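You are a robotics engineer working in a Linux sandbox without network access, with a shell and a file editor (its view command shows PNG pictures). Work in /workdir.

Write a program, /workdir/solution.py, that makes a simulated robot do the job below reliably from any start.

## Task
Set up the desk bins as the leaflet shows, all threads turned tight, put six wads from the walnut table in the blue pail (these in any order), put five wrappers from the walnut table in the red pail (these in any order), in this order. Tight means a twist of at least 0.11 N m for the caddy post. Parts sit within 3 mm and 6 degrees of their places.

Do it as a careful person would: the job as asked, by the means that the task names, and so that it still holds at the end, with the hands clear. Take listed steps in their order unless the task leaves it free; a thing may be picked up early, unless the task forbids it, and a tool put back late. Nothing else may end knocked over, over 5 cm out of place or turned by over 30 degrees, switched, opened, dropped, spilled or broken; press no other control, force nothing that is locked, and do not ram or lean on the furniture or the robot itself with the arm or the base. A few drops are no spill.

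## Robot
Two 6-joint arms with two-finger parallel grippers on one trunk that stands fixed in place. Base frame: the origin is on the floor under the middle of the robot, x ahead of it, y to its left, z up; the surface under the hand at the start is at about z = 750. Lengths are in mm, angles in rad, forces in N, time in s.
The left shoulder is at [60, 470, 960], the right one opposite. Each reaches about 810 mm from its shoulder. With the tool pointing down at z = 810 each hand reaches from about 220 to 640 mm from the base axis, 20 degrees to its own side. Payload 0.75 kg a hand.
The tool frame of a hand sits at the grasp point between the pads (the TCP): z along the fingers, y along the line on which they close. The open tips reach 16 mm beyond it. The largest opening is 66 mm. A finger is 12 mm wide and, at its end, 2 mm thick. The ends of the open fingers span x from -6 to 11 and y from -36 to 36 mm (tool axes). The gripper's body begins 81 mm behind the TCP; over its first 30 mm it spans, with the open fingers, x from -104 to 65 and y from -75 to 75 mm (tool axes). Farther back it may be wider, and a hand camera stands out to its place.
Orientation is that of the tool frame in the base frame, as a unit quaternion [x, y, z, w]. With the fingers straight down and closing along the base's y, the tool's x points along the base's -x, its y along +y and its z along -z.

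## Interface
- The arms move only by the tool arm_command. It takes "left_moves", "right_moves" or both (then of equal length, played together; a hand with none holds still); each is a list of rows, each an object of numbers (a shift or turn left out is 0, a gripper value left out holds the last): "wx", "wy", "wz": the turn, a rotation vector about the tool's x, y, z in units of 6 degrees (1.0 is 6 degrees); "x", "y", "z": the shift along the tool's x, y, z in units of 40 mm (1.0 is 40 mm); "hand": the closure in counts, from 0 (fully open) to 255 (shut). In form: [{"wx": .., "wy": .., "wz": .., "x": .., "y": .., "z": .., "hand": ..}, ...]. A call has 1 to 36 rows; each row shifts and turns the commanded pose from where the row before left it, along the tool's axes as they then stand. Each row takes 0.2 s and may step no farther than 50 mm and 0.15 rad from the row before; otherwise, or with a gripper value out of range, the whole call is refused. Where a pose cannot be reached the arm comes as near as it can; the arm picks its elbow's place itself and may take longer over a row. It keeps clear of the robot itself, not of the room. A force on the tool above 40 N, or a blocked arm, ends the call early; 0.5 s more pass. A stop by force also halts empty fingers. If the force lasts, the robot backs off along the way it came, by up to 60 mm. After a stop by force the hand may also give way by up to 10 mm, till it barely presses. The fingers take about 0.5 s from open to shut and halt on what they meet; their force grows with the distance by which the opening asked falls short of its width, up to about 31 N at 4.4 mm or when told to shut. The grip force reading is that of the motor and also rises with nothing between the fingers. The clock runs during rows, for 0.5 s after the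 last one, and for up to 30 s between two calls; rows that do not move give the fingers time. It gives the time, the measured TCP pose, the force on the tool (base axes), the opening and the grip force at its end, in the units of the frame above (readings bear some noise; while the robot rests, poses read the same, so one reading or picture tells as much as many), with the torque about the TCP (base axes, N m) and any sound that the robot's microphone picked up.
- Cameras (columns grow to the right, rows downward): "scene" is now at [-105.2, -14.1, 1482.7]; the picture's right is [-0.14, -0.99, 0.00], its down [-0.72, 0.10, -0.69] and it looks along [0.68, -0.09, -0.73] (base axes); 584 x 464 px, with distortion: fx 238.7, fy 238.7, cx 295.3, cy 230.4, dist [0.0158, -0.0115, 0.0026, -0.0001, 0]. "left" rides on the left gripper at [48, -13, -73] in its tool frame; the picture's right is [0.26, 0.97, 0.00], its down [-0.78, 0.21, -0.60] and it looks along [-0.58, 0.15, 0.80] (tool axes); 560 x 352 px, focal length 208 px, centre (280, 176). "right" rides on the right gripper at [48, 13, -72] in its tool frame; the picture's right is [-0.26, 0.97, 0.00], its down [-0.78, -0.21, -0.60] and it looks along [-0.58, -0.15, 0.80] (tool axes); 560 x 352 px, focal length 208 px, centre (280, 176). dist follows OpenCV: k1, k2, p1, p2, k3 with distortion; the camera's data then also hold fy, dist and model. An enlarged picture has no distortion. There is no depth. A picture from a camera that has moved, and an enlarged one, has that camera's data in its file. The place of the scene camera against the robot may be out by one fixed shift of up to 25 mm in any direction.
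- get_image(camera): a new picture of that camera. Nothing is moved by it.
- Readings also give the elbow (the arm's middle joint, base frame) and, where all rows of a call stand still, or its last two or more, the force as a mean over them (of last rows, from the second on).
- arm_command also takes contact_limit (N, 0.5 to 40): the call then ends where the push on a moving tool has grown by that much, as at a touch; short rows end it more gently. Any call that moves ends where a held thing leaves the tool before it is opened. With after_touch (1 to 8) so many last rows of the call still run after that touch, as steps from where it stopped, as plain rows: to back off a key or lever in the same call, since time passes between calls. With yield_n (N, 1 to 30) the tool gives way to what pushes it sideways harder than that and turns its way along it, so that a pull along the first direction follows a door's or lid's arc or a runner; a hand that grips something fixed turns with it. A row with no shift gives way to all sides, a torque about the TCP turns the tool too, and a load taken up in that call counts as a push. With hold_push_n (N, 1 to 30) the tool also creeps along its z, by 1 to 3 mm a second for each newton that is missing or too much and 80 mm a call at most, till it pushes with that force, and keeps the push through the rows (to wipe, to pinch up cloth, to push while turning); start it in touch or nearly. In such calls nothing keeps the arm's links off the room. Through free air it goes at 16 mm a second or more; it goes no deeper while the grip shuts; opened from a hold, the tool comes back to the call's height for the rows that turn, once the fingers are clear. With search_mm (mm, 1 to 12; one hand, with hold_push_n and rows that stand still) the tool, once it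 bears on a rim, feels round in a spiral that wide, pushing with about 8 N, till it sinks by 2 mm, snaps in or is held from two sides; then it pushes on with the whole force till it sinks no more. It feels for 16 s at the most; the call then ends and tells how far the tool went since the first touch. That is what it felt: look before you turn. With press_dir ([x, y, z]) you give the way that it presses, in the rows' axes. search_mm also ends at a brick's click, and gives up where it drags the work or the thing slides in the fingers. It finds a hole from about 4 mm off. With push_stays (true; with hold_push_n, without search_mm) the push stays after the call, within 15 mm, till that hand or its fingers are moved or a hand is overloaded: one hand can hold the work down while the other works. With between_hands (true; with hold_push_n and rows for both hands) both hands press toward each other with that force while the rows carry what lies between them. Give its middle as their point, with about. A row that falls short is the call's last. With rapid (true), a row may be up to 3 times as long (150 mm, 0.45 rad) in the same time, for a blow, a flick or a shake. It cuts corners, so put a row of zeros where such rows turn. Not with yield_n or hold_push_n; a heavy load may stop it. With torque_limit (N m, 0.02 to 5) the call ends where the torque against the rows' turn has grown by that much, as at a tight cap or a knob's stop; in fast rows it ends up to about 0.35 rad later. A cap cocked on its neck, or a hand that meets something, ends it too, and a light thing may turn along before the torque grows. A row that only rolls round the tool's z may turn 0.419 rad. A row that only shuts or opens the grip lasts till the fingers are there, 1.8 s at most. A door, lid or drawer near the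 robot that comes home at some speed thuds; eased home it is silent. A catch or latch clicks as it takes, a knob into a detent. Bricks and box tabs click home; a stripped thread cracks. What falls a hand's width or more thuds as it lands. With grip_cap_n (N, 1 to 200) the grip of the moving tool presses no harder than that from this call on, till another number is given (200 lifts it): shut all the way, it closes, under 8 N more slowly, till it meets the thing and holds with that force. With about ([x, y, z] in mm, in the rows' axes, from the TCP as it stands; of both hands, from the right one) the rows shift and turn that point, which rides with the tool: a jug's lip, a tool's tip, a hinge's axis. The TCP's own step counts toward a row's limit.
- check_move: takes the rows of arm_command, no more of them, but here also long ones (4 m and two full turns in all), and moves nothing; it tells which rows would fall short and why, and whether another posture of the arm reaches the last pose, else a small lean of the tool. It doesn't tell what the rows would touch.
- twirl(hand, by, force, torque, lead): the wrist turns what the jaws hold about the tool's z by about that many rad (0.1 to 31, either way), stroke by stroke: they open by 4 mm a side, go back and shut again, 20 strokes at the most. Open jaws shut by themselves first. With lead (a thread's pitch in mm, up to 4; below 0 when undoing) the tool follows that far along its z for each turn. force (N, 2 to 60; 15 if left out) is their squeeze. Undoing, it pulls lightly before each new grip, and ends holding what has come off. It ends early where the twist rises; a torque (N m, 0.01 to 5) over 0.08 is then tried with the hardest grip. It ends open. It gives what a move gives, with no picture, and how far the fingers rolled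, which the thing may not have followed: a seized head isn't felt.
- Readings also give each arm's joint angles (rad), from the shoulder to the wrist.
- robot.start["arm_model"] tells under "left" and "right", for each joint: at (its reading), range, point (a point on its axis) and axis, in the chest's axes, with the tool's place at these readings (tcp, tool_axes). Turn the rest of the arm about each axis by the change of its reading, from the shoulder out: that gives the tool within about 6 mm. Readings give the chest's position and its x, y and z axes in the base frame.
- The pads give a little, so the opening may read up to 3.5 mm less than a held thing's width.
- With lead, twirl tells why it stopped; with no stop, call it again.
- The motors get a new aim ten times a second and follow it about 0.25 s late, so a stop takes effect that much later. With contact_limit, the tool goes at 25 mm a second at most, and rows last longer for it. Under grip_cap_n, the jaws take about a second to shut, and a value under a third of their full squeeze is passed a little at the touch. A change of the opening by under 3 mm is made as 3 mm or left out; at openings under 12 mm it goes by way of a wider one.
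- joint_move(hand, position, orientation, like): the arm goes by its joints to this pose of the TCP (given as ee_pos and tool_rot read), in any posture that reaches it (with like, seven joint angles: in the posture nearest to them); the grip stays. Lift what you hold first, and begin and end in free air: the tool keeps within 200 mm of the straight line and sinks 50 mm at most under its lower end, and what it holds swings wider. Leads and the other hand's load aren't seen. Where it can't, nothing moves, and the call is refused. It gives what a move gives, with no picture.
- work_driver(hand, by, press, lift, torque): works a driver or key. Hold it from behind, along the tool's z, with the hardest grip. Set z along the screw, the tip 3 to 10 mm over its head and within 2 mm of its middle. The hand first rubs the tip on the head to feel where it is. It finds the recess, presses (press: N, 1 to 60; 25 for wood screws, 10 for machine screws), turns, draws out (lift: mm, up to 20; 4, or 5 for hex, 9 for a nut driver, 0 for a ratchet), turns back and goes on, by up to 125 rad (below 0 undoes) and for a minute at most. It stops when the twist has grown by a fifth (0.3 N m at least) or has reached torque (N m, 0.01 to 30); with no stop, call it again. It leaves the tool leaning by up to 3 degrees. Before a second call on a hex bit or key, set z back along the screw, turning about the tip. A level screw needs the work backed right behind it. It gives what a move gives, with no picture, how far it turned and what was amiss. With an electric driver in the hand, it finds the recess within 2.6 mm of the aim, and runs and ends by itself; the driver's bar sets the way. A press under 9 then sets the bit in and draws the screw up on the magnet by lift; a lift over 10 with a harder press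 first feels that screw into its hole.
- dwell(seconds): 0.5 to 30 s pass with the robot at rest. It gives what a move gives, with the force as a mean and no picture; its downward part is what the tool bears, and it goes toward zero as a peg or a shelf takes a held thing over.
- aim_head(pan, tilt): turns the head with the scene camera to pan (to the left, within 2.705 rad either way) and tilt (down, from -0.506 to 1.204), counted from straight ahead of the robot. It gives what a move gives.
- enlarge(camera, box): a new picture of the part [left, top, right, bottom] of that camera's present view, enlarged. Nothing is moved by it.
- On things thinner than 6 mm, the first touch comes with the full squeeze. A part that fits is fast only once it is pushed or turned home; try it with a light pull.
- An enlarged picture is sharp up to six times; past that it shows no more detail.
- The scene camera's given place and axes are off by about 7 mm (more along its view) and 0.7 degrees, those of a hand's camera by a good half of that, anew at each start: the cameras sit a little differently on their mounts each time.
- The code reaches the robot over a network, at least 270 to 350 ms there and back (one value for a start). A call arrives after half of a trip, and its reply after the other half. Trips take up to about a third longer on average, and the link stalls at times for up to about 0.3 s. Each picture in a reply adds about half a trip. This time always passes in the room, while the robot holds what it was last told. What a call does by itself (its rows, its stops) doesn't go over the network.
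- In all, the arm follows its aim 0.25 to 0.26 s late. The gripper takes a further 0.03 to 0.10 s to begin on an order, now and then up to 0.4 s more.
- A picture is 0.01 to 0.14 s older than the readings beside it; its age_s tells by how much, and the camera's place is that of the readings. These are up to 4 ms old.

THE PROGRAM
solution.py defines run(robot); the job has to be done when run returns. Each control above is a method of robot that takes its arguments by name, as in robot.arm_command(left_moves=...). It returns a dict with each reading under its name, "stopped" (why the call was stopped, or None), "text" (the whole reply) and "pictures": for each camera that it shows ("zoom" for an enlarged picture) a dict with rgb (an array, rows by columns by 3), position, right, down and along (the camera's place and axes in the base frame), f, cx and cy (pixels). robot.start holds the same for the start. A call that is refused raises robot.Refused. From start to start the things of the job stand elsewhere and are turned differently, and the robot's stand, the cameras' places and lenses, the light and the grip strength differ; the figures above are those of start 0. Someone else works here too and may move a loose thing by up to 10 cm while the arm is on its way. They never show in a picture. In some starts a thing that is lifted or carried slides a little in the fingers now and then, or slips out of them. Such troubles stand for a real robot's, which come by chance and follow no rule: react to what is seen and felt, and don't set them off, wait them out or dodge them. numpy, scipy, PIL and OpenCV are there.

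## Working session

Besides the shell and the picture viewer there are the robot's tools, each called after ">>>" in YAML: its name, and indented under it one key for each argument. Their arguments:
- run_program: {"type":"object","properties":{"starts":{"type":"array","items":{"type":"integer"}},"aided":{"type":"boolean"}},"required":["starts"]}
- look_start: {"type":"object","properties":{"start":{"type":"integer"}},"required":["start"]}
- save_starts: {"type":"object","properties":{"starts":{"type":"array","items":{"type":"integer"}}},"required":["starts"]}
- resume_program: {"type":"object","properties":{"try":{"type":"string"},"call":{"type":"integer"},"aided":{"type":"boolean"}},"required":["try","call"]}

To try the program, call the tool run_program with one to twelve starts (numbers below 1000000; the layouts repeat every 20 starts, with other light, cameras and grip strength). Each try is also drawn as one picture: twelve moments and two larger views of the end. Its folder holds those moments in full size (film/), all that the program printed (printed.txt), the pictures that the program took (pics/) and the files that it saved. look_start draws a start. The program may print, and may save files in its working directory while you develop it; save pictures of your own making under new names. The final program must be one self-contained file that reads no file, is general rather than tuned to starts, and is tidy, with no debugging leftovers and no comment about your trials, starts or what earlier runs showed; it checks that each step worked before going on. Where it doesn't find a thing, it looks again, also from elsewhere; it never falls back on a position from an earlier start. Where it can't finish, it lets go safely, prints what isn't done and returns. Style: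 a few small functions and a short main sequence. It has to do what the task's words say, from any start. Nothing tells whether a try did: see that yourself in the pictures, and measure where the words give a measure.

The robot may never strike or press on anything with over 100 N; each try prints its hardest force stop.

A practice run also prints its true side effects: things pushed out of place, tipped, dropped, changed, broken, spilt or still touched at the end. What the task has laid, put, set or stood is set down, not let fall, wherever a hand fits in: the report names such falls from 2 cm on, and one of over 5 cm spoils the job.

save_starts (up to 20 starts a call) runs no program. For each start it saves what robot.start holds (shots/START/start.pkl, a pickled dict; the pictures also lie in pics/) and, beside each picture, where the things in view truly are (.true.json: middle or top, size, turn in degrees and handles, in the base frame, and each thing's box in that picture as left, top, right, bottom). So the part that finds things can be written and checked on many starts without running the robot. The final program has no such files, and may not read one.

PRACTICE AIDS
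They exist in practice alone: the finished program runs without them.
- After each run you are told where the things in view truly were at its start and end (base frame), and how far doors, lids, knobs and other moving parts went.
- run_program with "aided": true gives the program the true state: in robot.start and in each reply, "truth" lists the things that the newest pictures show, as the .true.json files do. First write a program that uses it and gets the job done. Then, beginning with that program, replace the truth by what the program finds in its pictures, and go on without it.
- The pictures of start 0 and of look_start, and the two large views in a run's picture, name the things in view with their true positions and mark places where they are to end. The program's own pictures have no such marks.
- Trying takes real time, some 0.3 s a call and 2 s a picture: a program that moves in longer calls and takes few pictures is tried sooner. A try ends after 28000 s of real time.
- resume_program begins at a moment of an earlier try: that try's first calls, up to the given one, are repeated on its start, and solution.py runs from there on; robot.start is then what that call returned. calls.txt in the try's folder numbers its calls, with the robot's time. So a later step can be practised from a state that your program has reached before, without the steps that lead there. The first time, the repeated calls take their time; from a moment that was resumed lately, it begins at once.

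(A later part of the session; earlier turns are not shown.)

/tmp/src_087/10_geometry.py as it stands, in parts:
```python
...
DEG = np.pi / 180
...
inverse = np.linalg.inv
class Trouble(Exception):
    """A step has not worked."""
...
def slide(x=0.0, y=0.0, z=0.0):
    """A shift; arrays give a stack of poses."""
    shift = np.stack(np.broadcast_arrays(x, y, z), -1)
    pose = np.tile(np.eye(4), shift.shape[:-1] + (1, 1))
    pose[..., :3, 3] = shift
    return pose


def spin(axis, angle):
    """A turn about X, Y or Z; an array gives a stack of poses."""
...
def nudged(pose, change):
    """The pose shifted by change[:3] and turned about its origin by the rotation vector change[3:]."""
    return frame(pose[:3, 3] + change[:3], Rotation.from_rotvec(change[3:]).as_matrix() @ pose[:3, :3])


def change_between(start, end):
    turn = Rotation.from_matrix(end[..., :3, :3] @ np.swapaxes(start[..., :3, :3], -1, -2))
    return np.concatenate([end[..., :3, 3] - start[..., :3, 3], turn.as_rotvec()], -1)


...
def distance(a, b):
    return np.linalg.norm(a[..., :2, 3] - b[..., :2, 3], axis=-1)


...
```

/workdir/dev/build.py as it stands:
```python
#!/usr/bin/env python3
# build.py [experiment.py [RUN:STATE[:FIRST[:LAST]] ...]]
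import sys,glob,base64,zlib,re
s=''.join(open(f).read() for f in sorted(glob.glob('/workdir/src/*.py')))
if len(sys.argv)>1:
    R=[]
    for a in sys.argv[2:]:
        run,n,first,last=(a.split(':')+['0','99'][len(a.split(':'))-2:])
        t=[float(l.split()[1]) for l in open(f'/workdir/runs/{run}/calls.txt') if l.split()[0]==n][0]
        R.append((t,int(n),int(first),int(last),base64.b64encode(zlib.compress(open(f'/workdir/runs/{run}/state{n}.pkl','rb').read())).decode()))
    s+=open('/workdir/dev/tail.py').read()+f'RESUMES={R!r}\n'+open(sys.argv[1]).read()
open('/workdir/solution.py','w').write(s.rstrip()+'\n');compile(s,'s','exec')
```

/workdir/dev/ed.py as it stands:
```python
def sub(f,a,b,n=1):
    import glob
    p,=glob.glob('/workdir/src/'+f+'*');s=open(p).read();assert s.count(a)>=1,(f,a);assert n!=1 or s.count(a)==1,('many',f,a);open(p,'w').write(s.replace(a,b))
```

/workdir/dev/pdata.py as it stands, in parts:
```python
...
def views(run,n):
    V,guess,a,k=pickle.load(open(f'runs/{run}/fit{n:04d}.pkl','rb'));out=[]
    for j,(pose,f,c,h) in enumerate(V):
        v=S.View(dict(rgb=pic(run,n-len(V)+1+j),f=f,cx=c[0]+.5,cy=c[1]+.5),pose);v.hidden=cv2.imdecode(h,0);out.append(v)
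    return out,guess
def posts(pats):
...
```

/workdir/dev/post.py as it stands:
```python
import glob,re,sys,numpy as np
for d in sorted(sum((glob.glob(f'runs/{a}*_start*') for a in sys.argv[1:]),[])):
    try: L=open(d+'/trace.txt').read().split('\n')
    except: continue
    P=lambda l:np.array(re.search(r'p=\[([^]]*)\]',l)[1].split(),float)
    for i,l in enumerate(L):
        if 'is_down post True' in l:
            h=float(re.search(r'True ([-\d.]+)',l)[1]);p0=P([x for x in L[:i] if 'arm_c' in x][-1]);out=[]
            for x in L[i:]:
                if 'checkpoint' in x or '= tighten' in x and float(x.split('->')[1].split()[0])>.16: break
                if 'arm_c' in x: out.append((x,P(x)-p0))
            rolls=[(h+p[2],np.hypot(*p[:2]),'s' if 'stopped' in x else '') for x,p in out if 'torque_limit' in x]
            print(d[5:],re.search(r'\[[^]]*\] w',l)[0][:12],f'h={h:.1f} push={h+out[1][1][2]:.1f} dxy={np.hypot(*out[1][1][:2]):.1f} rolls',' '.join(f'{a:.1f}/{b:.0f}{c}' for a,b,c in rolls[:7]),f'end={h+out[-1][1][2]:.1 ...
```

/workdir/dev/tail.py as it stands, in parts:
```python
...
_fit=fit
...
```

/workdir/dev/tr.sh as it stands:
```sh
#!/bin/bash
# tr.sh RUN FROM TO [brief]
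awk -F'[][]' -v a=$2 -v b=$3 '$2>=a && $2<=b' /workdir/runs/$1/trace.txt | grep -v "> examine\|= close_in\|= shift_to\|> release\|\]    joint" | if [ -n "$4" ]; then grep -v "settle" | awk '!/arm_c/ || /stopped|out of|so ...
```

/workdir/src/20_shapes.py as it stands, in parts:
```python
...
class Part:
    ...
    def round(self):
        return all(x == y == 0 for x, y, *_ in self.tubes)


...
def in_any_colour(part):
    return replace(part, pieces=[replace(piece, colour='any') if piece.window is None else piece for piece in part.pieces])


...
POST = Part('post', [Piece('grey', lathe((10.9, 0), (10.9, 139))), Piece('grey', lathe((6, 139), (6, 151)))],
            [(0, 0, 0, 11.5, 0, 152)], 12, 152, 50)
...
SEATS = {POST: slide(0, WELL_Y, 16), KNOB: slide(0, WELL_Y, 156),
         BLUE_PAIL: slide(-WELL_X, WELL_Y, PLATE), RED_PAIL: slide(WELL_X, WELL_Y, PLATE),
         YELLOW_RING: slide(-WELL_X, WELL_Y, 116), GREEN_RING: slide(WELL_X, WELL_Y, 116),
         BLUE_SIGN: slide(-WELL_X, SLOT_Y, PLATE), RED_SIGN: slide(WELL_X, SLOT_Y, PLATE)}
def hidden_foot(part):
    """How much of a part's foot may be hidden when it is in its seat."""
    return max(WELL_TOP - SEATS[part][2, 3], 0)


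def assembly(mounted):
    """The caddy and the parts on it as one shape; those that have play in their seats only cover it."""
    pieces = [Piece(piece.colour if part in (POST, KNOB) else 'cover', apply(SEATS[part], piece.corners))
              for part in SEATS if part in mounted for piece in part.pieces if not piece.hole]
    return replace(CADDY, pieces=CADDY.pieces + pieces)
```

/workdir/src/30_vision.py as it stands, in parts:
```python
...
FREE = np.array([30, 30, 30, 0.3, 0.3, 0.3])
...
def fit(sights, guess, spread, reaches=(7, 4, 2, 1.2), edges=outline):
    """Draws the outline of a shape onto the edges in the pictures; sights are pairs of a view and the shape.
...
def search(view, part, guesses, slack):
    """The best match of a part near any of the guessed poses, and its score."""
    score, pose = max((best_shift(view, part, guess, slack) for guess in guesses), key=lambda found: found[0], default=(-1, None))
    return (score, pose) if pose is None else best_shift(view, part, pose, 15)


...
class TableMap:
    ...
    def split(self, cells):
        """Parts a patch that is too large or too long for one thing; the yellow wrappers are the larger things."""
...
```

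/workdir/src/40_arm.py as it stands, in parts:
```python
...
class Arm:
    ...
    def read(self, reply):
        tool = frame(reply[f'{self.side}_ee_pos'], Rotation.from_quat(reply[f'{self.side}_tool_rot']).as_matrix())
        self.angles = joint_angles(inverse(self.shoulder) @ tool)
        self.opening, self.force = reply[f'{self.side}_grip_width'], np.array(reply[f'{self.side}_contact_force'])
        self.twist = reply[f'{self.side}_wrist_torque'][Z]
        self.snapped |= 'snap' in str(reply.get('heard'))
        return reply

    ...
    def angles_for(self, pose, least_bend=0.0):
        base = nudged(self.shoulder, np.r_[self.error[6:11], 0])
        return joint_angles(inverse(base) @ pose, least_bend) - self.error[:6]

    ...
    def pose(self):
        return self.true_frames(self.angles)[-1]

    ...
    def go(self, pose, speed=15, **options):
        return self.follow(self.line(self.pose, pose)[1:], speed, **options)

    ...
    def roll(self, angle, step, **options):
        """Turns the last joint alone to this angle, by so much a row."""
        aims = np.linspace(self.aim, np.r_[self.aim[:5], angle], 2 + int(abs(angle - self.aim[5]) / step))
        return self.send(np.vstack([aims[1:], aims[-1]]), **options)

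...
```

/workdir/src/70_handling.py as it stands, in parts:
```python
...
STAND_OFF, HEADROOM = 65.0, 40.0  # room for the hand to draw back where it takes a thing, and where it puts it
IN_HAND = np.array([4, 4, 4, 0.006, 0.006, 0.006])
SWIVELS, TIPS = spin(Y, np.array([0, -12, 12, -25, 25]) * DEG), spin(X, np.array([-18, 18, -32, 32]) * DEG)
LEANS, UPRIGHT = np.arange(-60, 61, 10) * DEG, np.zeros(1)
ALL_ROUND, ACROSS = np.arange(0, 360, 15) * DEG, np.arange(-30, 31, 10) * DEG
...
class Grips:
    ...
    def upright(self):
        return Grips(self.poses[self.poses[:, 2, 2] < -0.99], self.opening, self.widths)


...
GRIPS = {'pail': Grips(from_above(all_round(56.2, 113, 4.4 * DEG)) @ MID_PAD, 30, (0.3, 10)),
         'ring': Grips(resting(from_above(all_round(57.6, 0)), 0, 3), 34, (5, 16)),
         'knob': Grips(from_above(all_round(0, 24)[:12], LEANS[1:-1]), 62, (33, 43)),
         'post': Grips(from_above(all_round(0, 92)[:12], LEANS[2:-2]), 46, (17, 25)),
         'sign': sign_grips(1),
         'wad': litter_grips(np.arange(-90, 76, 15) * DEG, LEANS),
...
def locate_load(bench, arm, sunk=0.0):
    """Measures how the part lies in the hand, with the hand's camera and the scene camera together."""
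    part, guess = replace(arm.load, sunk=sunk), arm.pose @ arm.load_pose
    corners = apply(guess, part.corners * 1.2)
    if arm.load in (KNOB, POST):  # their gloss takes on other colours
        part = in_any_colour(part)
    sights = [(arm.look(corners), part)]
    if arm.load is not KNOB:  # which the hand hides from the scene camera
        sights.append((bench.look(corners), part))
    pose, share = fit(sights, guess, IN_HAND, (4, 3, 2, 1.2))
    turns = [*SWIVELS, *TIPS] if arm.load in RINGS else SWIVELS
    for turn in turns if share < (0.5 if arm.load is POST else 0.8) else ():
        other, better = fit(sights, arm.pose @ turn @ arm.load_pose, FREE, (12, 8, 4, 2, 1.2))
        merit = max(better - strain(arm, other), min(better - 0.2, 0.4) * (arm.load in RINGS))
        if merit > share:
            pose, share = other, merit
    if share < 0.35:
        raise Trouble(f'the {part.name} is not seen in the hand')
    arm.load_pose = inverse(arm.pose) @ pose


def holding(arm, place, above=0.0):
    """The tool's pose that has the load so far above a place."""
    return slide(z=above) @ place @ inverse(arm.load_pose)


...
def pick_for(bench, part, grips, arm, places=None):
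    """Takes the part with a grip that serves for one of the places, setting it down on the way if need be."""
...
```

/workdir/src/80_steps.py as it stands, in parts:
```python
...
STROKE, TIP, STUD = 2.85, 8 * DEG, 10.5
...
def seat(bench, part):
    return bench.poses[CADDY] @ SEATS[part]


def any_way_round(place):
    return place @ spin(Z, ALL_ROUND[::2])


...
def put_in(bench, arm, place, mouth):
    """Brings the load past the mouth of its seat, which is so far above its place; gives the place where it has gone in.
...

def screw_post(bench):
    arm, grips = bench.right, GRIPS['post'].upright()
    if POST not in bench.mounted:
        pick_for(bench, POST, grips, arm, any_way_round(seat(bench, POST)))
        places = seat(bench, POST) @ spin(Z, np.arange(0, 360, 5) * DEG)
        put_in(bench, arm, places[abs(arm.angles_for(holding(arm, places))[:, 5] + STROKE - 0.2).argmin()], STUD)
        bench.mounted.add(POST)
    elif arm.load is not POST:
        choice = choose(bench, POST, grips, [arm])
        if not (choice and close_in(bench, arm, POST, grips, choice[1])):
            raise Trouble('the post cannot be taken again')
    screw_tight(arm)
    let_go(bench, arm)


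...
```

View /tmp/m.png

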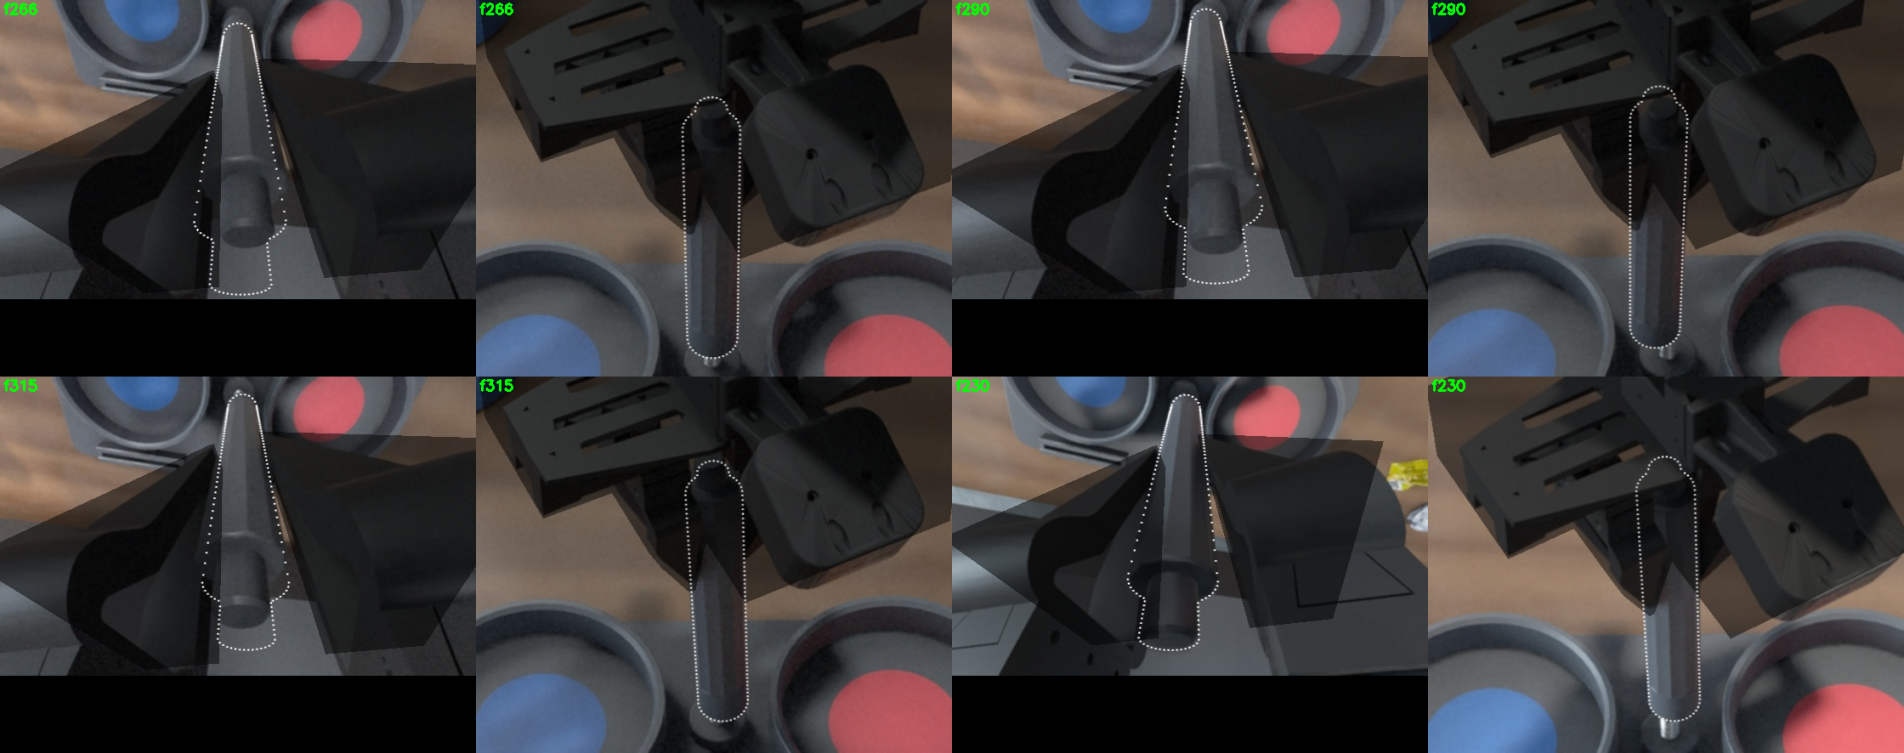

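```bash
cd /workdir && cat > /tmp/t.py <<'EOF'
exec(open('/workdir/dev/pdata.py').read())
from multiprocessing import Pool
def job(a):
    run,b,ns,res=a;out=[];lp=None
    for k,n in enumerate(ns):
        try: V,guess=views(run,n)
        except Exception as e: continue
        if len(V)<2: continue
        tool=V[0].pose@S.inverse(S.nudged(b.right.mount,b.right.error[11:]))
        if lp is None: lp=S.inverse(tool)@guess
        part=S.in_any_colour(S.replace(S.POST,sunk=0.));sights=[(v,part) for v in V]
        d=lambda p:S.change_between(np.eye(4),S.inverse(tool)@p@S.inverse(lp))/[1,1,1,S.DEG,S.DEG,S.DEG]
        foot=lambda p:(p-p0)[:3,3]
        p0,s0=S._fit(sights,tool@lp,S.IN_HAND,(4,3,2,1.2))
        R=[]
        for z in (0,5,10,15):
          for s in (0,-4,4,-8,8,-12,12,-18,18):
            p,sh=S._fit(sights,tool@S.slide(z=z)@S.spin(S.Y,s*S.DEG)@lp,np.array([1.5,1.5,4,.02,.02,.02]),(4,3,2,1.2));R.append((sh,z,s,p))
        sh,z,s,p=max(R,key=lambda r:r[0])
        F=[S._fit(sights,tool@t@lp,S.FREE,(12,8,4,2,1.2)) for t in S.SWIVELS];pf,sf=max(F,key=lambda r:r[1])
        out.append(f"{run[:3]}/{run[9:]} {n} {res[k][0] if k<len(res) else '-'} now {s0:.2f} {d(p0)[:5]} | grid {sh:.2f} {d(p)[:5]} foot {foot(p)} | free {sf:.2f} {d(pf)[:5]}")
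    return out
np.set_printoptions(formatter={'float':lambda x:f'{x:.1f}'})
with Pool(2) as P:
    for o in P.map(job,list(posts(['086','090']))): print(*o,sep='\n')
EOF
time python3 /tmp/t.py
```

```text
086/128 224 T now 0.70 [-1.6 -0.4 1.5 -0.9 -0.1] | grid 0.72 [-2.6 -0.3 2.5 -2.1 2.8] foot [4.1 0.5 -0.8] | free 0.67 [-2.2 -0.6 1.9 -1.2 0.6]
086/132 230 T now 0.88 [-0.5 -0.0 2.6 -0.3 -0.1] | grid 0.89 [-0.2 0.0 2.5 -0.3 -0.4] foot [-0.1 -0.0 0.2] | free 0.79 [1.2 0.4 5.4 -0.4 -0.5]
086/133 242 T now 0.97 [-0.0 0.8 0.0 0.6 0.0] | grid 0.98 [1.0 1.0 -0.6 0.8 -1.0] foot [-0.7 -0.2 0.6] | free 0.88 [0.5 1.0 3.2 0.6 0.0]
086/135 288 T now 0.72 [1.8 -0.1 1.7 -0.9 -0.4] | grid 0.77 [1.5 -0.1 1.8 -0.9 -0.4] foot [-0.3 -0.3 -0.1] | free 0.74 [-1.9 -0.8 2.9 -1.7 2.4]
086/136 287 T now 0.76 [-0.9 0.7 1.0 0.6 0.3] | grid 0.71 [-2.6 0.4 1.7 0.5 1.6] foot [0.3 0.4 -0.7] | free 0.67 [-4.8 -0.0 2.4 0.3 3.4]
086/138 281 F now 0.76 [-1.8 1.3 -0.1 0.4 0.7] | grid 0.80 [-3.9 1.0 0.6 0.3 2.7] foot [0.9 0.7 -0.7] | free 0.78 [-3.3 1.1 0.4 0.4 2.0]
086/138 292 T now 0.82 [-2.2 0.8 0.3 -0.7 -0.3] | grid 0.85 [-0.8 0.9 -0.2 -0.5 -1.4] foot [-0.4 -0.1 0.6] | free 0.85 [-0.4 0.9 -0.4 -0.5 -1.8]
086/139 232 T now 0.78 [1.0 0.5 -0.6 -0.4 -0.1] | grid 0.76 [-3.8 -0.2 1.2 -1.2 3.8] foot [1.4 0.1 -1.7] | free 0.71 [-6.5 -0.4 3.8 -1.7 6.5]
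086/140 246 T now 0.85 [-0.1 -0.1 -0.8 -0.3 0.0] | grid 0.85 [-0.5 -0.1 -0.6 -0.4 0.3] foot [0.1 0.0 -0.2] | free 0.85 [-0.4 -0.1 -0.6 -0.4 0.4]
086/142 234 T now 0.90 [0.3 -0.4 -0.7 -0.5 -0.2] | grid 0.89 [0.8 -0.3 -0.9 -0.4 -0.5] foot [-0.0 -0.0 0.2] | free 0.89 [0.6 -0.3 -0.9 -0.5 -0.4]
086/143 266 T now 0.93 [0.3 0.7 -0.4 -0.7 0.1] | grid 0.82 [-0.7 0.6 0.0 -0.8 0.8] foot [0.2 0.0 -0.4] | free 0.83 [-3.0 0.3 1.0 -1.0 2.9]
086/145 210 T now 0.88 [-1.7 -0.1 1.5 -0.6 0.0] | grid 0.87 [-2.2 -0.1 1.8 -0.7 0.5] foot [0.3 0.0 -0.3] | free 0.88 [-2.8 -0.2 2.0 -0.7 0.9]
086/146 190 T now 0.82 [-0.5 -0.6 0.1 -0.7 -0.1] | grid 0.82 [-0.5 -0.6 0.1 -0.7 -0.1] foot [0.0 -0.0 -0.0] | free 0.73 [-1.6 -0.8 2.8 -0.7 0.5]
090/158 253 T now 0.87 [-1.2 -0.4 1.7 -0.0 -0.1] | grid 0.87 [-0.9 -0.3 1.5 0.1 -0.3] foot [-0.0 -0.0 0.2] | free 0.87 [-0.7 -0.3 1.3 0.1 -0.6]
090/159 266 F now 0.58 [-3.8 -2.8 2.1 -0.1 0.1] | grid 0.83 [-2.7 -0.8 11.5 -0.4 3.2] foot [6.7 0.4 -9.3] | free 0.68 [-4.3 -0.8 12.3 -0.6 4.4]
090/159 278 F now 0.53 [-2.6 -0.8 4.1 0.3 0.1] | grid 0.81 [-2.6 -0.7 10.4 -0.6 2.8] foot [4.5 0.3 -6.2] | free 0.79 [-2.7 -0.9 10.1 -0.2 1.6]
090/159 290 F now 0.51 [-0.5 -1.0 2.7 0.4 0.3] | grid 0.82 [0.4 -0.5 8.3 -0.3 1.8] foot [3.7 0.1 -5.7] | free 0.72 [-4.0 -1.1 10.8 -1.0 5.8]
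090/159 302 F now 0.61 [-1.0 -0.9 0.9 -0.4 -0.0] | grid 0.87 [-0.3 -0.6 8.7 -0.3 -0.9] foot [-0.6 -0.4 -7.8] | free 0.82 [-1.6 -0.7 9.5 -0.4 0.2]
090/159 315 F now 0.59 [-2.3 -0.5 2.1 -0.7 -0.1] | grid 0.85 [1.3 -0.4 7.1 -0.7 -3.4] foot [-1.5 -0.9 -4.8] | free 0.64 [-14.3 -3.8 15.2 -0.9 4.5]
090/159 328 F now 0.54 [-5.0 -0.5 -1.2 -0.2 -0.1] | grid 0.82 [1.1 -0.5 6.5 -0.1 -6.5] foot [-3.9 -1.6 -7.0] | free 0.68 [-9.0 -3.4 7.2 -2.2 0.9]
090/159 344 F now 0.60 [-7.0 -2.0 -3.3 -1.1 -0.3] | grid 0.70 [-0.8 -1.1 12.9 -0.5 -7.0] foot [-4.6 -1.7 -15.4] | free 0.54 [-9.7 -3.1 11.9 -1.8 -1.2]
090/159 356 F now 0.51 [-9.0 -1.3 -4.7 -0.6 -0.2] | grid 0.71 [-0.3 -0.7 11.7 -0.1 -9.7] foot [-6.2 -2.4 -14.9] | free 0.54 [-11.3 -3.9 10.1 -2.2 -2.3]
090/159 368 F now 0.27 [-6.8 -0.5 0.6 -0.3 -0.0] | grid 0.75 [-3.4 0.4 11.8 0.2 -11.5] foot [-13.6 -6.6 -9.2] | free 0.69 [-13.7 -5.1 9.4 -3.2 -4.9]
090/159 379 F now 0.19 [-2.4 1.2 -0.5 0.7 0.1] | grid 0.81 [0.2 -0.5 12.4 -0.1 -17.1] foot [-22.0 -9.8 -10.3] | free 0.61 [5.1 -2.4 -2.3 1.4 -26.5]
090/159 390 T now 0.31 [0.9 -1.4 -2.1 -0.1 0.1] | grid 0.81 [-1.5 0.3 16.3 -1.4 -19.1] foot [-27.2 -16.3 -15.9] | free 0.64 [1.6 -2.7 0.6 1.7 -31.0]
090/160 230 T now 0.80 [0.6 0.5 -0.9 -0.7 -0.2] | grid 0.78 [0.8 0.6 -1.0 -0.7 -0.4] foot [-0.1 -0.1 0.1] | free 0.80 [0.3 0.5 -0.8 -0.9 -0.1]
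090/161 362 T now 0.71 [0.3 -0.6 0.7 -0.5 -0.1] | grid 0.71 [-3.4 -0.8 2.3 -1.2 4.0] foot [3.0 0.5 -1.3] | free 0.59 [-8.3 -1.4 3.9 -1.6 7.7]
090/162 199 T now 0.91 [-2.0 -0.1 -0.1 -0.7 -0.1] | grid 0.91 [-2.4 -0.2 0.1 -0.8 0.3] foot [0.2 0.0 -0.2] | free 0.91 [-2.4 -0.2 0.2 -0.8 0.3]
090/163 247 T now 0.70 [0.1 1.4 1.1 0.3 -0.0] | grid 0.80 [1.1 1.6 0.7 0.3 -0.5] foot [0.4 0.0 0.5] | free 0.62 [-1.2 1.3 3.3 0.2 0.9]
090/164 327 T now 0.85 [0.3 -0.0 -0.2 0.2 0.2] | grid 0.86 [-0.1 -0.1 0.0 0.2 0.6] foot [0.1 0.1 -0.2] | free 0.87 [-0.2 -0.1 0.1 0.2 0.7]
090/165 223 T now 0.86 [-0.0 -0.5 1.6 0.1 -0.0] | grid 0.86 [0.0 -0.5 1.6 0.1 -0.1] foot [-0.0 -0.0 0.0] | free 0.86 [-0.4 -0.6 1.7 0.0 0.2]
090/166 219 F now 0.87 [2.2 0.4 -1.9 0.4 -0.0] | grid 0.85 [0.4 0.1 -2.3 0.3 0.9] foot [-0.2 -0.0 0.4] | free 0.80 [-0.7 -0.1 -1.9 0.1 1.8]
090/166 231 T now 0.82 [0.2 -0.1 -2.2 -0.3 -0.0] | grid 0.86 [0.5 0.0 -2.3 -0.2 -0.2] foot [0.0 -0.0 0.2] | free 0.81 [0.4 0.0 -2.3 -0.2 -0.2]
090/167 284 T now 0.82 [-0.3 -1.0 -0.4 -0.5 0.0] | grid 0.83 [-0.8 -1.1 -0.2 -0.7 0.5] foot [0.2 -0.0 -0.2] | free 0.82 [-1.4 -1.2 -0.0 -0.8 1.0]
090/168 229 T now 0.82 [-1.9 0.6 -0.1 -0.5 0.0] | grid 0.89 [-2.8 0.5 0.2 -0.8 0.7] foot [0.3 -0.0 -0.3] | free 0.81 [-3.4 0.6 2.7 -1.3 2.0]
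090/169 210 T now 0.68 [-0.2 0.7 1.1 -0.6 -0.1] | grid 0.71 [1.0 1.0 2.2 -0.5 -0.6] foot [0.5 -0.0 -1.1] | free 0.67 [-1.4 0.5 1.5 -0.8 0.9]
real	0m14.373s
user	0m26.054s
sys	0m0.156s
```

```bash
cd /workdir && python3 dev/post.py 081 082 086 090 | cut -c1-170
```

```text
081_start108 [ 0.9  0.5   h=6.0 push=2.2 dxy=0.9 rolls 2.2/1 -0.7/2 -3.5/4 -7.9/11 -4.3/9s end=-4.8
081_start109 [-0.7 -0.7   h=5.8 push=4.5 dxy=0.5 rolls 4.5/1 4.6/2 3.8/2 1.4/1 6.4/5s end=6.2
081_start112 [ 0.8 -1.    h=2.2 push=0.8 dxy=0.6 rolls 0.8/1 0.7/1 -1.1/1 -3.8/2 -1.5/2s end=-0.6
081_start113 [-0.4 -0.9   h=4.2 push=1.4 dxy=1.2 rolls 1.4/1 -2.6/6 1.3/3 1.6/1 4.1/3s end=3.5
081_start114 [-0.5 -0.    h=5.6 push=4.3 dxy=0.7 rolls 4.3/1 -0.4/7 -1.7/7 -6.6/16 -12.7/18s -12.2/14s -9.3/10s end=-12.6
081_start115 [ 0.3 -0.4   h=6.2 push=4.8 dxy=0.5 rolls 4.8/1 5.9/1 4.5/2 5.1/5 3.5/2s end=3.1
081_start116 [-0.7 -0.4   h=2.8 push=1.4 dxy=0.1 rolls 1.4/0 -0.1/0 -0.1/0 -3.4/3 -5.3/2s end=-6.0
081_start118 [ 0.7  0.2   h=5.7 push=4.5 dxy=1.4 rolls 4.5/1 -2.2/3 -0.5/1 -4.5/2 -4.7/0s end=-5.5
081_start120 [ 0.4 -0.6   h=5.6 push=4.2 dxy=0.7 rolls 4.2/1 3.6/2 5.7/6 1.6/8 1.1/4s end=2.3
081_start121 [-0.6 -0.7   h=5.9 push=4.6 dxy=0.8 rolls 4.6/1 4.7/1 5.0/0 3.9/1 8.5/1s end=7.5
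081_start123 [-1.  -0.6   h=5.7 push=4.3 dxy=1.4 rolls 4.3/1 1.2/5 0.8/5 -0.7/5 -3.4/4s end=-4.5
081_start124 [-0.2 -0.3   h=6.1 push=4.5 dxy=0.4 rolls 4.5/0 5.1/0 8.8/3 4.8/0 3.7/1s end=3.6
082_start119 [-0.7 -0.5   h=2.0 push=0.6 dxy=0.8 rolls 0.6/1 -0.9/1 -2.7/1 -9.8/4 -7.6/4s end=-8.2
082_start122 [-0.6 -0.7   h=5.0 push=3.8 dxy=1.1 rolls 3.8/1 5.9/4 2.6/3 1.4/3 1.4/1s end=1.0
082_start125 [-0.5 -0.7   h=5.8 push=4.6 dxy=0.1 rolls 4.6/0 2.6/1 3.8/1 4.8/1 3.7/1s end=3.3
082_start126 [ 0.3 -1.    h=5.7 push=4.5 dxy=0.4 rolls 4.5/0 1.2/2 1.1/1 0.3/1 -0.1/3s end=-1.1
082_start127 [-0.8 -0.2   h=6.0 push=4.7 dxy=1.2 rolls 4.7/1 2.5/2 0.1/2 1.6/1 -0.9/1s end=-1.3
082_start129 [-1.  -0.8   h=5.3 push=4.1 dxy=0.9 rolls 4.1/1 7.9/4s 6.3/7 10.1/11s 8.7/12 1.8/12 -0.1/12s end=-0.2
082_start130 [-0.9 -0.8   h=5.6 push=4.0 dxy=1.2 rolls 4.0/1 7.9/5 6.8/7s 5.0/4 5.1/6 4.9/7s 4.4/5s end=4.1
082_start131 [-1.2 -0.4   h=5.7 push=4.1 dxy=0.9 rolls 4.1/1 -0.2/2 -0.1/2 -5.0/10 -3.7/7s end=-4.1
082_start134 [ 0.3 -0.7   h=5.6 push=4.7 dxy=0.6 rolls 4.7/1 2.1/6 5.4/6 4.4/9 5.2/8s end=4.4
082_start137 [ 0.3 -0.1   h=5.8 push=4.6 dxy=1.3 rolls 4.6/1 2.3/1 0.8/1 -1.3/2 0.7/3s end=0.2
082_start141 [-0.  -1.2   h=3.8 push=2.5 dxy=0.2 rolls 2.5/0 4.1/1 0.1/2 -0.1/3 2.5/3s end=2.0
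082_start144 [-0.7 -0.1   h=6.1 push=4.5 dxy=1.9 rolls 4.5/2 -0.1/4s -1.2/8s -1.6/8 -1.7/10 -0.9/8 -7.5/7s end=-8.7
086_start128 [-1.2 -1.4   h=2.5 push=1.3 dxy=0.3 rolls 1.3/0 0.6/1 -4.3/3 -5.5/4 -2.4/3s end=-3.5
086_start132 [-0.4 -0.7   h=5.2 push=3.9 dxy=1.0 rolls 3.9/1 7.1/3 2.3/1 3.1/1 6.0/1s end=5.1
086_start133 [-0.5 -0.2   h=6.2 push=4.8 dxy=0.2 rolls 4.8/0 5.8/1 6.1/2 3.3/1 5.1/1s end=4.7
086_start135 [-0.2 -0.4   h=4.6 push=2.4 dxy=0.6 rolls 2.4/1 2.6/4 5.1/7s 4.3/2s 3.6/6s 3.0/10s 0.8/8 end=-0.1
086_start136 [-0.1 -0.9   h=3.9 push=2.4 dxy=0.7 rolls 2.4/1 1.1/1 1.2/1 -2.0/1 0.2/2s end=0.0
086_start138 [-2.7 -0.6   h=4.3 push=2.8 dxy=0.2 rolls 2.8/0 5.1/5 1.4/7 -3.0/9 -1.3/11s end=-1.6
086_start139 [-0.3 -0.2   h=5.5 push=4.5 dxy=0.1 rolls 4.5/0 6.3/4 4.7/4 7.3/8 3.5/4s end=3.0
086_start140 [-0.9  0.    h=5.3 push=4.2 dxy=0.5 rolls 4.2/1 0.2/4 1.8/3 -0.7/6 -1.6/4s end=-2.4
086_start142 [ 0.2  0.4   h=5.8 push=4.2 dxy=0.4 rolls 4.2/0 6.6/6 3.6/6 3.5/5s 2.4/6 0.5/4s end=-0.2
086_start143 [-0.5 -0.    h=5.6 push=4.1 dxy=0.8 rolls 4.1/1 1.7/1 4.5/4 1.4/3 2.7/1s end=2.5
086_start145 [-0.1 -0.6   h=5.7 push=4.4 dxy=1.1 rolls 4.4/1 2.9/2 1.3/1 0.8/1 1.8/2s end=1.5
086_start146 [-1.3 -0.8   h=5.9 push=4.5 dxy=0.4 rolls 4.5/0 4.9/4 0.7/3 -2.6/4 -5.0/3s end=-5.5
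090_start158 [ 0.4 -0.4   h=5.8 push=4.6 dxy=0.8 rolls 4.6/1 6.9/1 7.3/3 7.3/6 7.6/7s end=6.3
090_start159 [ 1.6  1.2   h=7.8 push=5.6 dxy=8.6 rolls 5.6/9s end=-1.8
090_start160 [ 0.1  0.5   h=6.1 push=4.2 dxy=0.4 rolls 4.2/0 2.4/2 -3.6/1 -7.3/6 -3.8/3s end=-4.5
090_start161 [-1.1 -0.1   h=4.7 push=2.3 dxy=1.6 rolls 2.3/2 3.6/1 4.3/4 -1.6/3 -7.4/2s end=-8.6
090_start162 [-0.2 -0.1   h=5.7 push=4.5 dxy=1.0 rolls 4.5/1 1.8/3 -2.1/1 -7.9/2 -8.9/1s end=-9.5
090_start163 [-0.9 -1.3   h=3.7 push=2.3 dxy=1.3 rolls 2.3/1 1.7/1 2.6/2 -3.8/3 -4.3/4s end=-5.3
090_start164 [-0.1 -1.    h=5.9 push=4.4 dxy=0.5 rolls 4.4/1 -1.1/4 -2.0/4 0.5/2 0.2/3s end=-0.6
090_start165 [-0.6  0.4   h=5.9 push=4.6 dxy=0.4 rolls 4.6/0 3.2/1 4.3/4 2.9/5 4.6/3s end=4.1
090_start166 [-1.3 -1.5   h=5.2 push=3.6 dxy=0.8 rolls 3.6/1 -0.7/3 -2.6/3 -3.5/1 -4.6/2s end=-5.4
090_start167 [ 0.5 -0.7   h=5.8 push=4.4 dxy=0.2 rolls 4.4/0 3.7/0 2.6/2 3.6/1 1.5/1s end=0.8
090_start168 [-0.8 -0.2   h=5.7 push=4.7 dxy=0.5 rolls 4.7/1 5.6/3 1.1/0 2.1/2 1.4/0s end=1.0
090_start169 [-1.  -0.2   h=4.0 push=2.7 dxy=2.6 rolls 2.7/3 4.3/4 -1.3/11 -2.2/10s -4.5/10 -5.3/11s -5.8/6s end=-7.3
```

```bash
cd /workdir && cat > /tmp/t.py <<'EOF'
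exec(open('/workdir/dev/pdata.py').read())
out=[]
for f in sorted(glob.glob('runs/0[789]*/trace.txt')):
    T=open(f).read();run=f.split('/')[1]
    m=re.search(r'STEP set the caddy straight.*?\[(\d+)\]\s+fit caddy',T,re.S)
    if not m or not os.path.exists(f'runs/{run}/fit{int(m[1]):04d}.pkl'): continue
    try: V,guess=views(run,int(m[1]))
    except Exception as e: continue
    cad,_=S._fit([(V[0],S.assembly({S.POST}))],guess,S.ON_TABLE,(10,7,4,2)*2+(1.2,1.2))
    place=cad@S.SEATS[S.POST];part=S.replace(S.POST,sunk=S.hidden_foot(S.POST))
    p,s=S._fit([(V[0],part)],place,S.ON_TABLE)
    p2,s2=S._fit([(V[0],S.in_any_colour(part))],place,S.ON_TABLE)
    out.append((round(s,2),round(S.distance(p,place),1),round(s2,2),round(S.distance(p2,place),1),run))
print(len(out));print(*sorted(out)[:10],sep='\n');print(sorted(o[1] for o in out)[-6:]);print(*sorted(out,key=lambda o:o[2])[:5],sep='\n')
EOF
time python3 /tmp/t.py
```

```text
92
(np.float64(0.25), np.float64(10.7), np.float64(0.21), np.float64(1.7), '090_start159')
(np.float64(0.45), np.float64(1.4), np.float64(0.79), np.float64(1.8), '070_start72')
(np.float64(0.49), np.float64(1.4), np.float64(0.75), np.float64(1.6), '070_start69')
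(np.float64(0.51), np.float64(17.8), np.float64(0.49), np.float64(4.3), '070_start77')
(np.float64(0.51), np.float64(23.7), np.float64(0.46), np.float64(1.2), '071_start86')
(np.float64(0.52), np.float64(1.0), np.float64(0.68), np.float64(1.5), '071_start69')
(np.float64(0.54), np.float64(2.6), np.float64(0.67), np.float64(2.5), '081_start109')
(np.float64(0.55), np.float64(1.6), np.float64(0.81), np.float64(1.8), '090_start158')
(np.float64(0.56), np.float64(1.8), np.float64(0.96), np.float64(1.8), '082_start119')
(np.float64(0.57), np.float64(1.8), np.float64(0.74), np.float64(1.4), '082_start125')
[np.float64(2.6), np.float64(4.3), np.float64(7.1), np.float64(10.7), np.float64(17.8), np.float64(23.7)]
(np.float64(0.25), np.float64(10.7), np.float64(0.21), np.float64(1.7), '090_start159')
(np.float64(0.51), np.float64(23.7), np.float64(0.46), np.float64(1.2), '071_start86')
(np.float64(0.51), np.float64(17.8), np.float64(0.49), np.float64(4.3), '070_start77')
(np.float64(0.99), np.float64(7.1), np.float64(0.5), np.float64(8.4), '079_start100')
(np.float64(0.71), np.float64(1.1), np.float64(0.64), np.float64(1.3), '090_start165')
real	0m15.197s
user	0m15.073s
sys	0m0.193s
```

```bash
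cd /workdir && cat > /tmp/e.py <<'EOF'
exec(open('dev/ed.py').read())
sub('70','''IN_HAND = np.array([4, 4, 4, 0.006, 0.006, 0.006])
SWIVELS, TIPS = spin(Y, np.array([0, -12, 12, -25, 25]) * DEG), spin(X, np.array([-18, 18, -32, 32]) * DEG)
''','''IN_HAND, SLIPPED = np.array([4, 4, 4, 0.006, 0.006, 0.006]), np.array([1.5, 1.5, 4, 0.02, 0.02, 0.02])
SWIVELS, TIPS = spin(Y, np.array([0, -12, 12, -25, 25]) * DEG), spin(X, np.array([-18, 18, -32, 32]) * DEG)
SLIPS = (slide(z=np.arange(-5, 21, 5))[:, None] @ spin(Y, np.array([0, -4, 4, -8, 8, -12, 12, -18, 18]) * DEG)).reshape(-1, 4, 4)
''')
sub('70','''    turns = [*SWIVELS, *TIPS] if arm.load in RINGS else SWIVELS
    for turn in turns if share < (0.5 if arm.load is POST else 0.8) else ():
        other, better = fit(sights, arm.pose @ turn @ arm.load_pose, FREE, (12, 8, 4, 2, 1.2))
''','''    moves, spread, reaches = [*SWIVELS, *TIPS] if arm.load in RINGS else SWIVELS, FREE, (12, 8, 4, 2, 1.2)
    if arm.load is POST:  # dark among dark things, it is found only from a close guess
        moves, spread, reaches = SLIPS, SLIPPED, (4, 3, 2, 1.2)
    for move in moves if share < 0.8 else ():
        other, better = fit(sights, arm.pose @ move @ arm.load_pose, spread, reaches)
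''')
sub('80','''def screw_post(bench):
    arm, grips = bench.right, GRIPS['post'].upright()
    if POST not in bench.mounted:
        pick_for(bench, POST, grips, arm, any_way_round(seat(bench, POST)))
        places = seat(bench, POST) @ spin(Z, np.arange(0, 360, 5) * DEG)
        put_in(bench, arm, places[abs(arm.angles_for(holding(arm, places))[:, 5] + STROKE - 0.2).argmin()], STUD)
        bench.mounted.add(POST)
''','''def start_thread(bench, arm):
    """Puts the post on its stud, brings the hand into line with it, and feels whether the first half turn goes freely."""
    places = seat(bench, POST) @ spin(Z, np.arange(0, 360, 5) * DEG)
    put_in(bench, arm, places[abs(arm.angles_for(holding(arm, places))[:, 5] + STROKE - 0.2).argmin()], STUD)
    start, swivel = arm.aim[5], spin(Y, -arm.load_pose[X, Z])
    arm.go(slide(z=-1) @ arm.pose @ swivel, 4, push=4)
    arm.load_pose = inverse(swivel) @ arm.load_pose
    if arm.roll(0, 0.3, torque_limit=0.08):
        arm.roll(start - 0.2, 0.3)
        arm.go(slide(z=20) @ arm.pose, 6)
        raise Trouble('the post jams on its stud')
    bench.mounted.add(POST)


def screw_post(bench):
    arm, grips = bench.right, GRIPS['post'].upright()
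    if POST not in bench.mounted:
        pick_for(bench, POST, grips, arm, any_way_round(seat(bench, POST)))
        start_thread(bench, arm)
''')
EOF
python3 /tmp/e.py && sed -n 35,52p src/10_geometry.py && python3 dev/build.py dev/whole.py && cat > /tmp/t.py <<'EOF'
exec(open('/workdir/dev/pdata.py').read())
from multiprocessing import Pool
def job(a):
    run,b,ns,res=a;out=[];arm=b.right;arm.load=S.POST;lp=None
    for k,n in enumerate(ns):
        try: V,guess=views(run,n)
        except Exception as e: continue
        if len(V)<2: continue
        tool=V[0].pose@S.inverse(S.nudged(arm.mount,arm.error[11:]))
        if lp is None: arm.load_pose=lp=S.inverse(tool)@guess
        arm.angles=arm.angles_for(tool);arm.look=lambda c:V[0];b.look=lambda c:V[1]
        S.fit=S._fit
        p0,s0=S._fit([(v,S.in_any_colour(S.replace(S.POST,sunk=0.))) for v in V],tool@arm.load_pose,S.IN_HAND,(4,3,2,1.2))
        try: S.locate_load(b,arm)
        except S.Trouble as e: out.append(f'{run} {n} {e}');continue
        d=S.change_between(np.eye(4),arm.load_pose@S.inverse(lp))/[1,1,1,S.DEG,S.DEG,S.DEG]
        if S.distance(p0,tool@arm.load_pose)>.01 or s0<.66: out.append(f"{run} {n} {res[k][0] if k<len(res) else '-'} now {s0:.2f} -> {d[:5]} foot {(tool@arm.load_pose-p0)[:3,3]}")
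    return out
np.set_printoptions(formatter={'float':lambda x:f'{x:.1f}'})
L=list(posts(['07','08','09']));print(len(L))
with Pool(2) as P:
    for o in P.map(job,L):
        if o: print(*o,sep='\n')
EOF
time python3 /tmp/t.py
```

```text
def slide(x=0.0, y=0.0, z=0.0):
    """A shift; arrays give a stack of poses."""
    shift = np.stack(np.broadcast_arrays(x, y, z), -1)
    pose = np.tile(np.eye(4), shift.shape[:-1] + (1, 1))
    pose[..., :3, 3] = shift
    return pose


def spin(axis, angle):
    """A turn about X, Y or Z; an array gives a stack of poses."""
    i, j = (axis + 1) % 3, (axis + 2) % 3
    pose = np.tile(np.eye(4), np.shape(angle) + (1, 1))
    pose[..., i, i] = pose[..., j, j] = np.cos(angle)
    pose[..., j, i] = np.sin(angle)
    pose[..., i, j] = -np.sin(angle)
    return pose


92
070_start70 289 F now 0.74 -> [-0.9 -0.2 13.8 -0.0 0.8] foot [0.1 0.4 -17.6]
070_start70 315 T now 0.69 -> [-3.6 -0.1 7.5 -0.4 4.3] foot [5.5 0.3 3.8]
070_start79 221 T now 0.78 -> [-0.5 0.6 -0.8 0.7 -0.3] foot [-0.1 0.1 0.2]
071_start68 244 T now 0.72 -> [-0.9 -0.5 -1.2 -0.1 0.4] foot [0.2 0.1 2.5]
072_start68 255 T now 0.75 -> [0.3 -0.4 -0.7 0.4 0.7] foot [0.0 0.2 2.4]
072_start88 214 T now 0.78 -> [-1.0 -1.1 -0.4 -0.9 0.4] foot [-0.6 -0.0 2.1]
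072_start94 235 T now 0.69 -> [-0.8 -0.6 1.3 -0.3 0.1] foot [0.0 -0.0 1.8]
079_start100 223 T now 0.58 -> [0.3 -0.2 0.2 -0.3 -0.4] foot [-1.3 -0.1 2.6]
079_start103 249 F now 0.64 -> [-2.6 -0.4 0.6 -0.5 0.1] foot [0.0 0.0 -0.0]
079_start103 258 T now 0.68 -> [-0.3 -0.3 0.0 -0.9 -3.6] foot [-2.4 -0.7 2.5]
079_start105 284 T now 0.79 -> [0.2 0.9 -0.4 -0.6 0.7] foot [0.5 0.2 3.0]
079_start110 269 T now 0.74 -> [-1.5 1.0 0.5 0.2 -0.5] foot [-0.4 -0.0 0.2]
079_start99 217 T now 0.58 -> [-0.5 1.0 -4.0 0.3 -3.2] foot [-4.7 -0.4 7.8]
081_start108 219 T now 0.70 -> [-2.1 1.2 0.6 0.4 0.1] foot [-1.4 0.1 2.3]
081_start113 226 T now 0.76 -> [-0.9 0.6 -0.4 0.1 0.6] foot [-0.5 0.0 2.5]
081_start116 246 T now 0.61 -> [-1.4 -0.8 -0.4 -0.9 0.1] foot [-0.6 -0.0 2.3]
081_start121 310 T now 0.65 -> [1.8 0.2 -2.2 -0.9 -0.2] foot [0.0 -0.0 -0.0]
081_start124 317 T now 0.78 -> [-0.0 0.2 -0.0 0.4 -1.3] foot [-0.6 -0.2 0.5]
082_start119 222 T now 0.55 -> [0.5 0.4 1.4 -0.6 -0.9] foot [-0.2 0.0 0.4]
082_start127 293 T now 0.67 -> [-2.3 0.6 2.9 -0.4 1.7] foot [0.2 0.1 -0.9]
086_start128 224 T now 0.70 -> [-1.1 -0.4 -1.6 -1.2 0.2] foot [1.0 0.1 3.2]
090_start159 266 F now 0.58 -> [0.4 -0.6 9.5 -0.0 0.2] foot [4.9 0.0 -7.4]
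090_start159 344 F now 0.51 -> [-8.8 -2.1 15.0 -1.6 -0.4] foot [0.0 0.0 0.0]
090_start159 356 F now 0.57 -> [-9.7 -2.8 16.7 -2.7 -0.7] foot [-0.0 -0.0 -0.0]
090_start159 368 F now 0.47 -> [-11.1 -2.9 18.6 -1.7 -8.5] foot [-10.3 -1.1 1.7]
090_start159 379 F now 0.51 -> [-8.4 -2.1 21.4 -0.8 -13.8] foot [-3.6 -1.1 -4.5]
090_start159 390 T now 0.66 -> [-5.9 -1.6 16.7 0.1 -22.4] foot [-12.8 -0.8 13.6]
090_start161 362 T now 0.71 -> [0.5 -0.6 -1.2 -0.6 -0.1] foot [0.1 0.0 1.9]
090_start163 247 T now 0.70 -> [1.1 1.6 0.7 0.3 -0.5] foot [0.4 0.0 0.5]
real	0m27.695s
user	0m45.554s
sys	0m0.462s
```

```bash
cd /workdir && W=470 dev/pic.py 079_start99:f217 070_start70:f289 082_start119:f222 079_start100:f223 4; W=170 dev/tr.sh 079_start99 215 228 | grep -v "trim\|weigh" | head -16;  W=170 dev/tr.sh 070_start70 287 322 | grep "fit post\|is_down"
```

```text
[215] arm_c r n=22 p=[365.1 -12.6 884.2] F=[1.2 0.5 1. ] w=20.9 T=-0.04 t=428.6
[217] fit post <[357.5 -9.2 788.5] y129.7 t0.8> d [-0.1 -2.3 -3.7 -0.2 -0.6 0. ] share 0.58 TRUE [359, -11, 865] y-151 t0
[219] fit caddy <[344.1 -7.2 750. ] y-90.2 t0.0> d [-0. 0.2 -0. 0. 0. 0.1] share 0.92 TRUE [347, -10, 765] y-90 t0
[220] arm_c r n=1 p=[367.1 -13. 875. ] F=[-4.5 -6.7 -0.5] w=20.9 T=0.02 t=431.9
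[221] arm_c r n=11 p=[366.4 -12.4 875.4] F=[-0.6 -0.6 -0.2] w=20.9 T=0.04 t=435.0
[222] arm_c r n=11 p=[366.7 -10.6 875.4] F=[2.3 4.4 0.6] w=20.9 T=0.0 t=438.1
[222] settle [ 0.4 -2. -1.6 -0.5 -0. -0.2] -> [ 0. 0.4 -1.1 0.1 -0.2 -0. ] 2
[223] arm_c r n=5 p=[367.4 -11.9 865.2] F=[ 0.2 -0.4 1.4] w=20.9 T=-0.05 t=439.9
[224] arm_c r n=2 p=[367.4 -11.8 864.9] F=[-3.4 -6.4 -1.6] w=20.9 T=-0.02 t=441.2
[224] is_down post True 4.9<9.0 [ 0.6 -1.1 4.9 -0.2 0.1 -0. ] w 20.9
[224] = put_in right <[358.1 -7.5 766. ] y129.8 t0.0> 10.50 -> <[358.1 -7.3 766. ] y129.8 t0.0> 0.3s
[224] > screw_tight right
[225] arm_c r n=2 p=[366.5 -12.5 862.5] F=[2.7 3.9 8.9] w=20.9 T=0.0 t=442.5
[226] arm_c r n=20 {'torque_limit': 0.06} p=[366.2 -12.3 861.5] F=[ 0.8 -0.8 2.9] w=20.9 T=0.0 t=447.8
[227] arm_c r n=1 p=[366.2 -12.2 861.5] F=[-1.6 -2.1 0.6] w=20.9 T=0.03 t=448.9
[228] arm_c r n=1 p=[366.2 -12.2 861.5] F=[-1.2 -1.8 0.2] w=35.6 T=-0.03 t=450.2
[289] fit post <[352.7 0.2 796.7] y-28.9 t0.1> d [ 0.1 -0. 3.8 -0.2 0. -0. ] share 0.74 TRUE [348, 0, 855] y76 t0
[297] is_down post False 18.2<9.0 [ 4.2 2.8 17.9 1.1 -0.8 0. ] w 20.8
[302] fit post <[353.1 1.2 784.2] y-29.0 t0.4> d [-1. -1.7 -0.5 -0.6 0. 0. ] share 0.62 TRUE [347, 1, 848] y76 t0
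[310] is_down post False 16.6<9.0 [ 5.6 3.2 16.3 1.2 -0.9 -0.1] w 20.8
[315] fit post <[347. 1.5 781.7] y-29.1 t0.8> d [-0.6 2.5 -3.5 1.3 -0. -0. ] share 0.48 TRUE [344, 0, 851] y75 t3
[315] fit post <[344.3 2.7 775. ] y-29.1 t1.9> d [ -3.3 3.1 -10.8 2.6 -1.1 -0. ] share 0.79 TRUE [344, 0, 851] y75 t3
[315] fit post <[341.6 2.9 779.7] y-28.8 t2.1> d [ 9.8 12.8 -8.6 9.1 -11.2 -0. ] share 0.54 TRUE [344, 0, 851] y75 t3
[315] fit post <[365.7 8.7 776.5] y-30.9 t20.7> d [ 2.1 -0.5 -10.6 3.5 -9. -0. ] share 0.33 TRUE [344, 0, 851] y75 t3
[315] fit post <[297.6 -12.8 817.9] y-33.0 t36.1> d [-17.9 6.9 22.5 1.7 12.1 0. ] share 0.52 TRUE [344, 0, 851] y75 t3
[315] fit post <[378.6 22.7 789.9] y-33.1 t30.9> d [-1.8 3.6 -3. 4. -5.7 -0. ] share 0.35 TRUE [344, 0, 851] y75 t3
```

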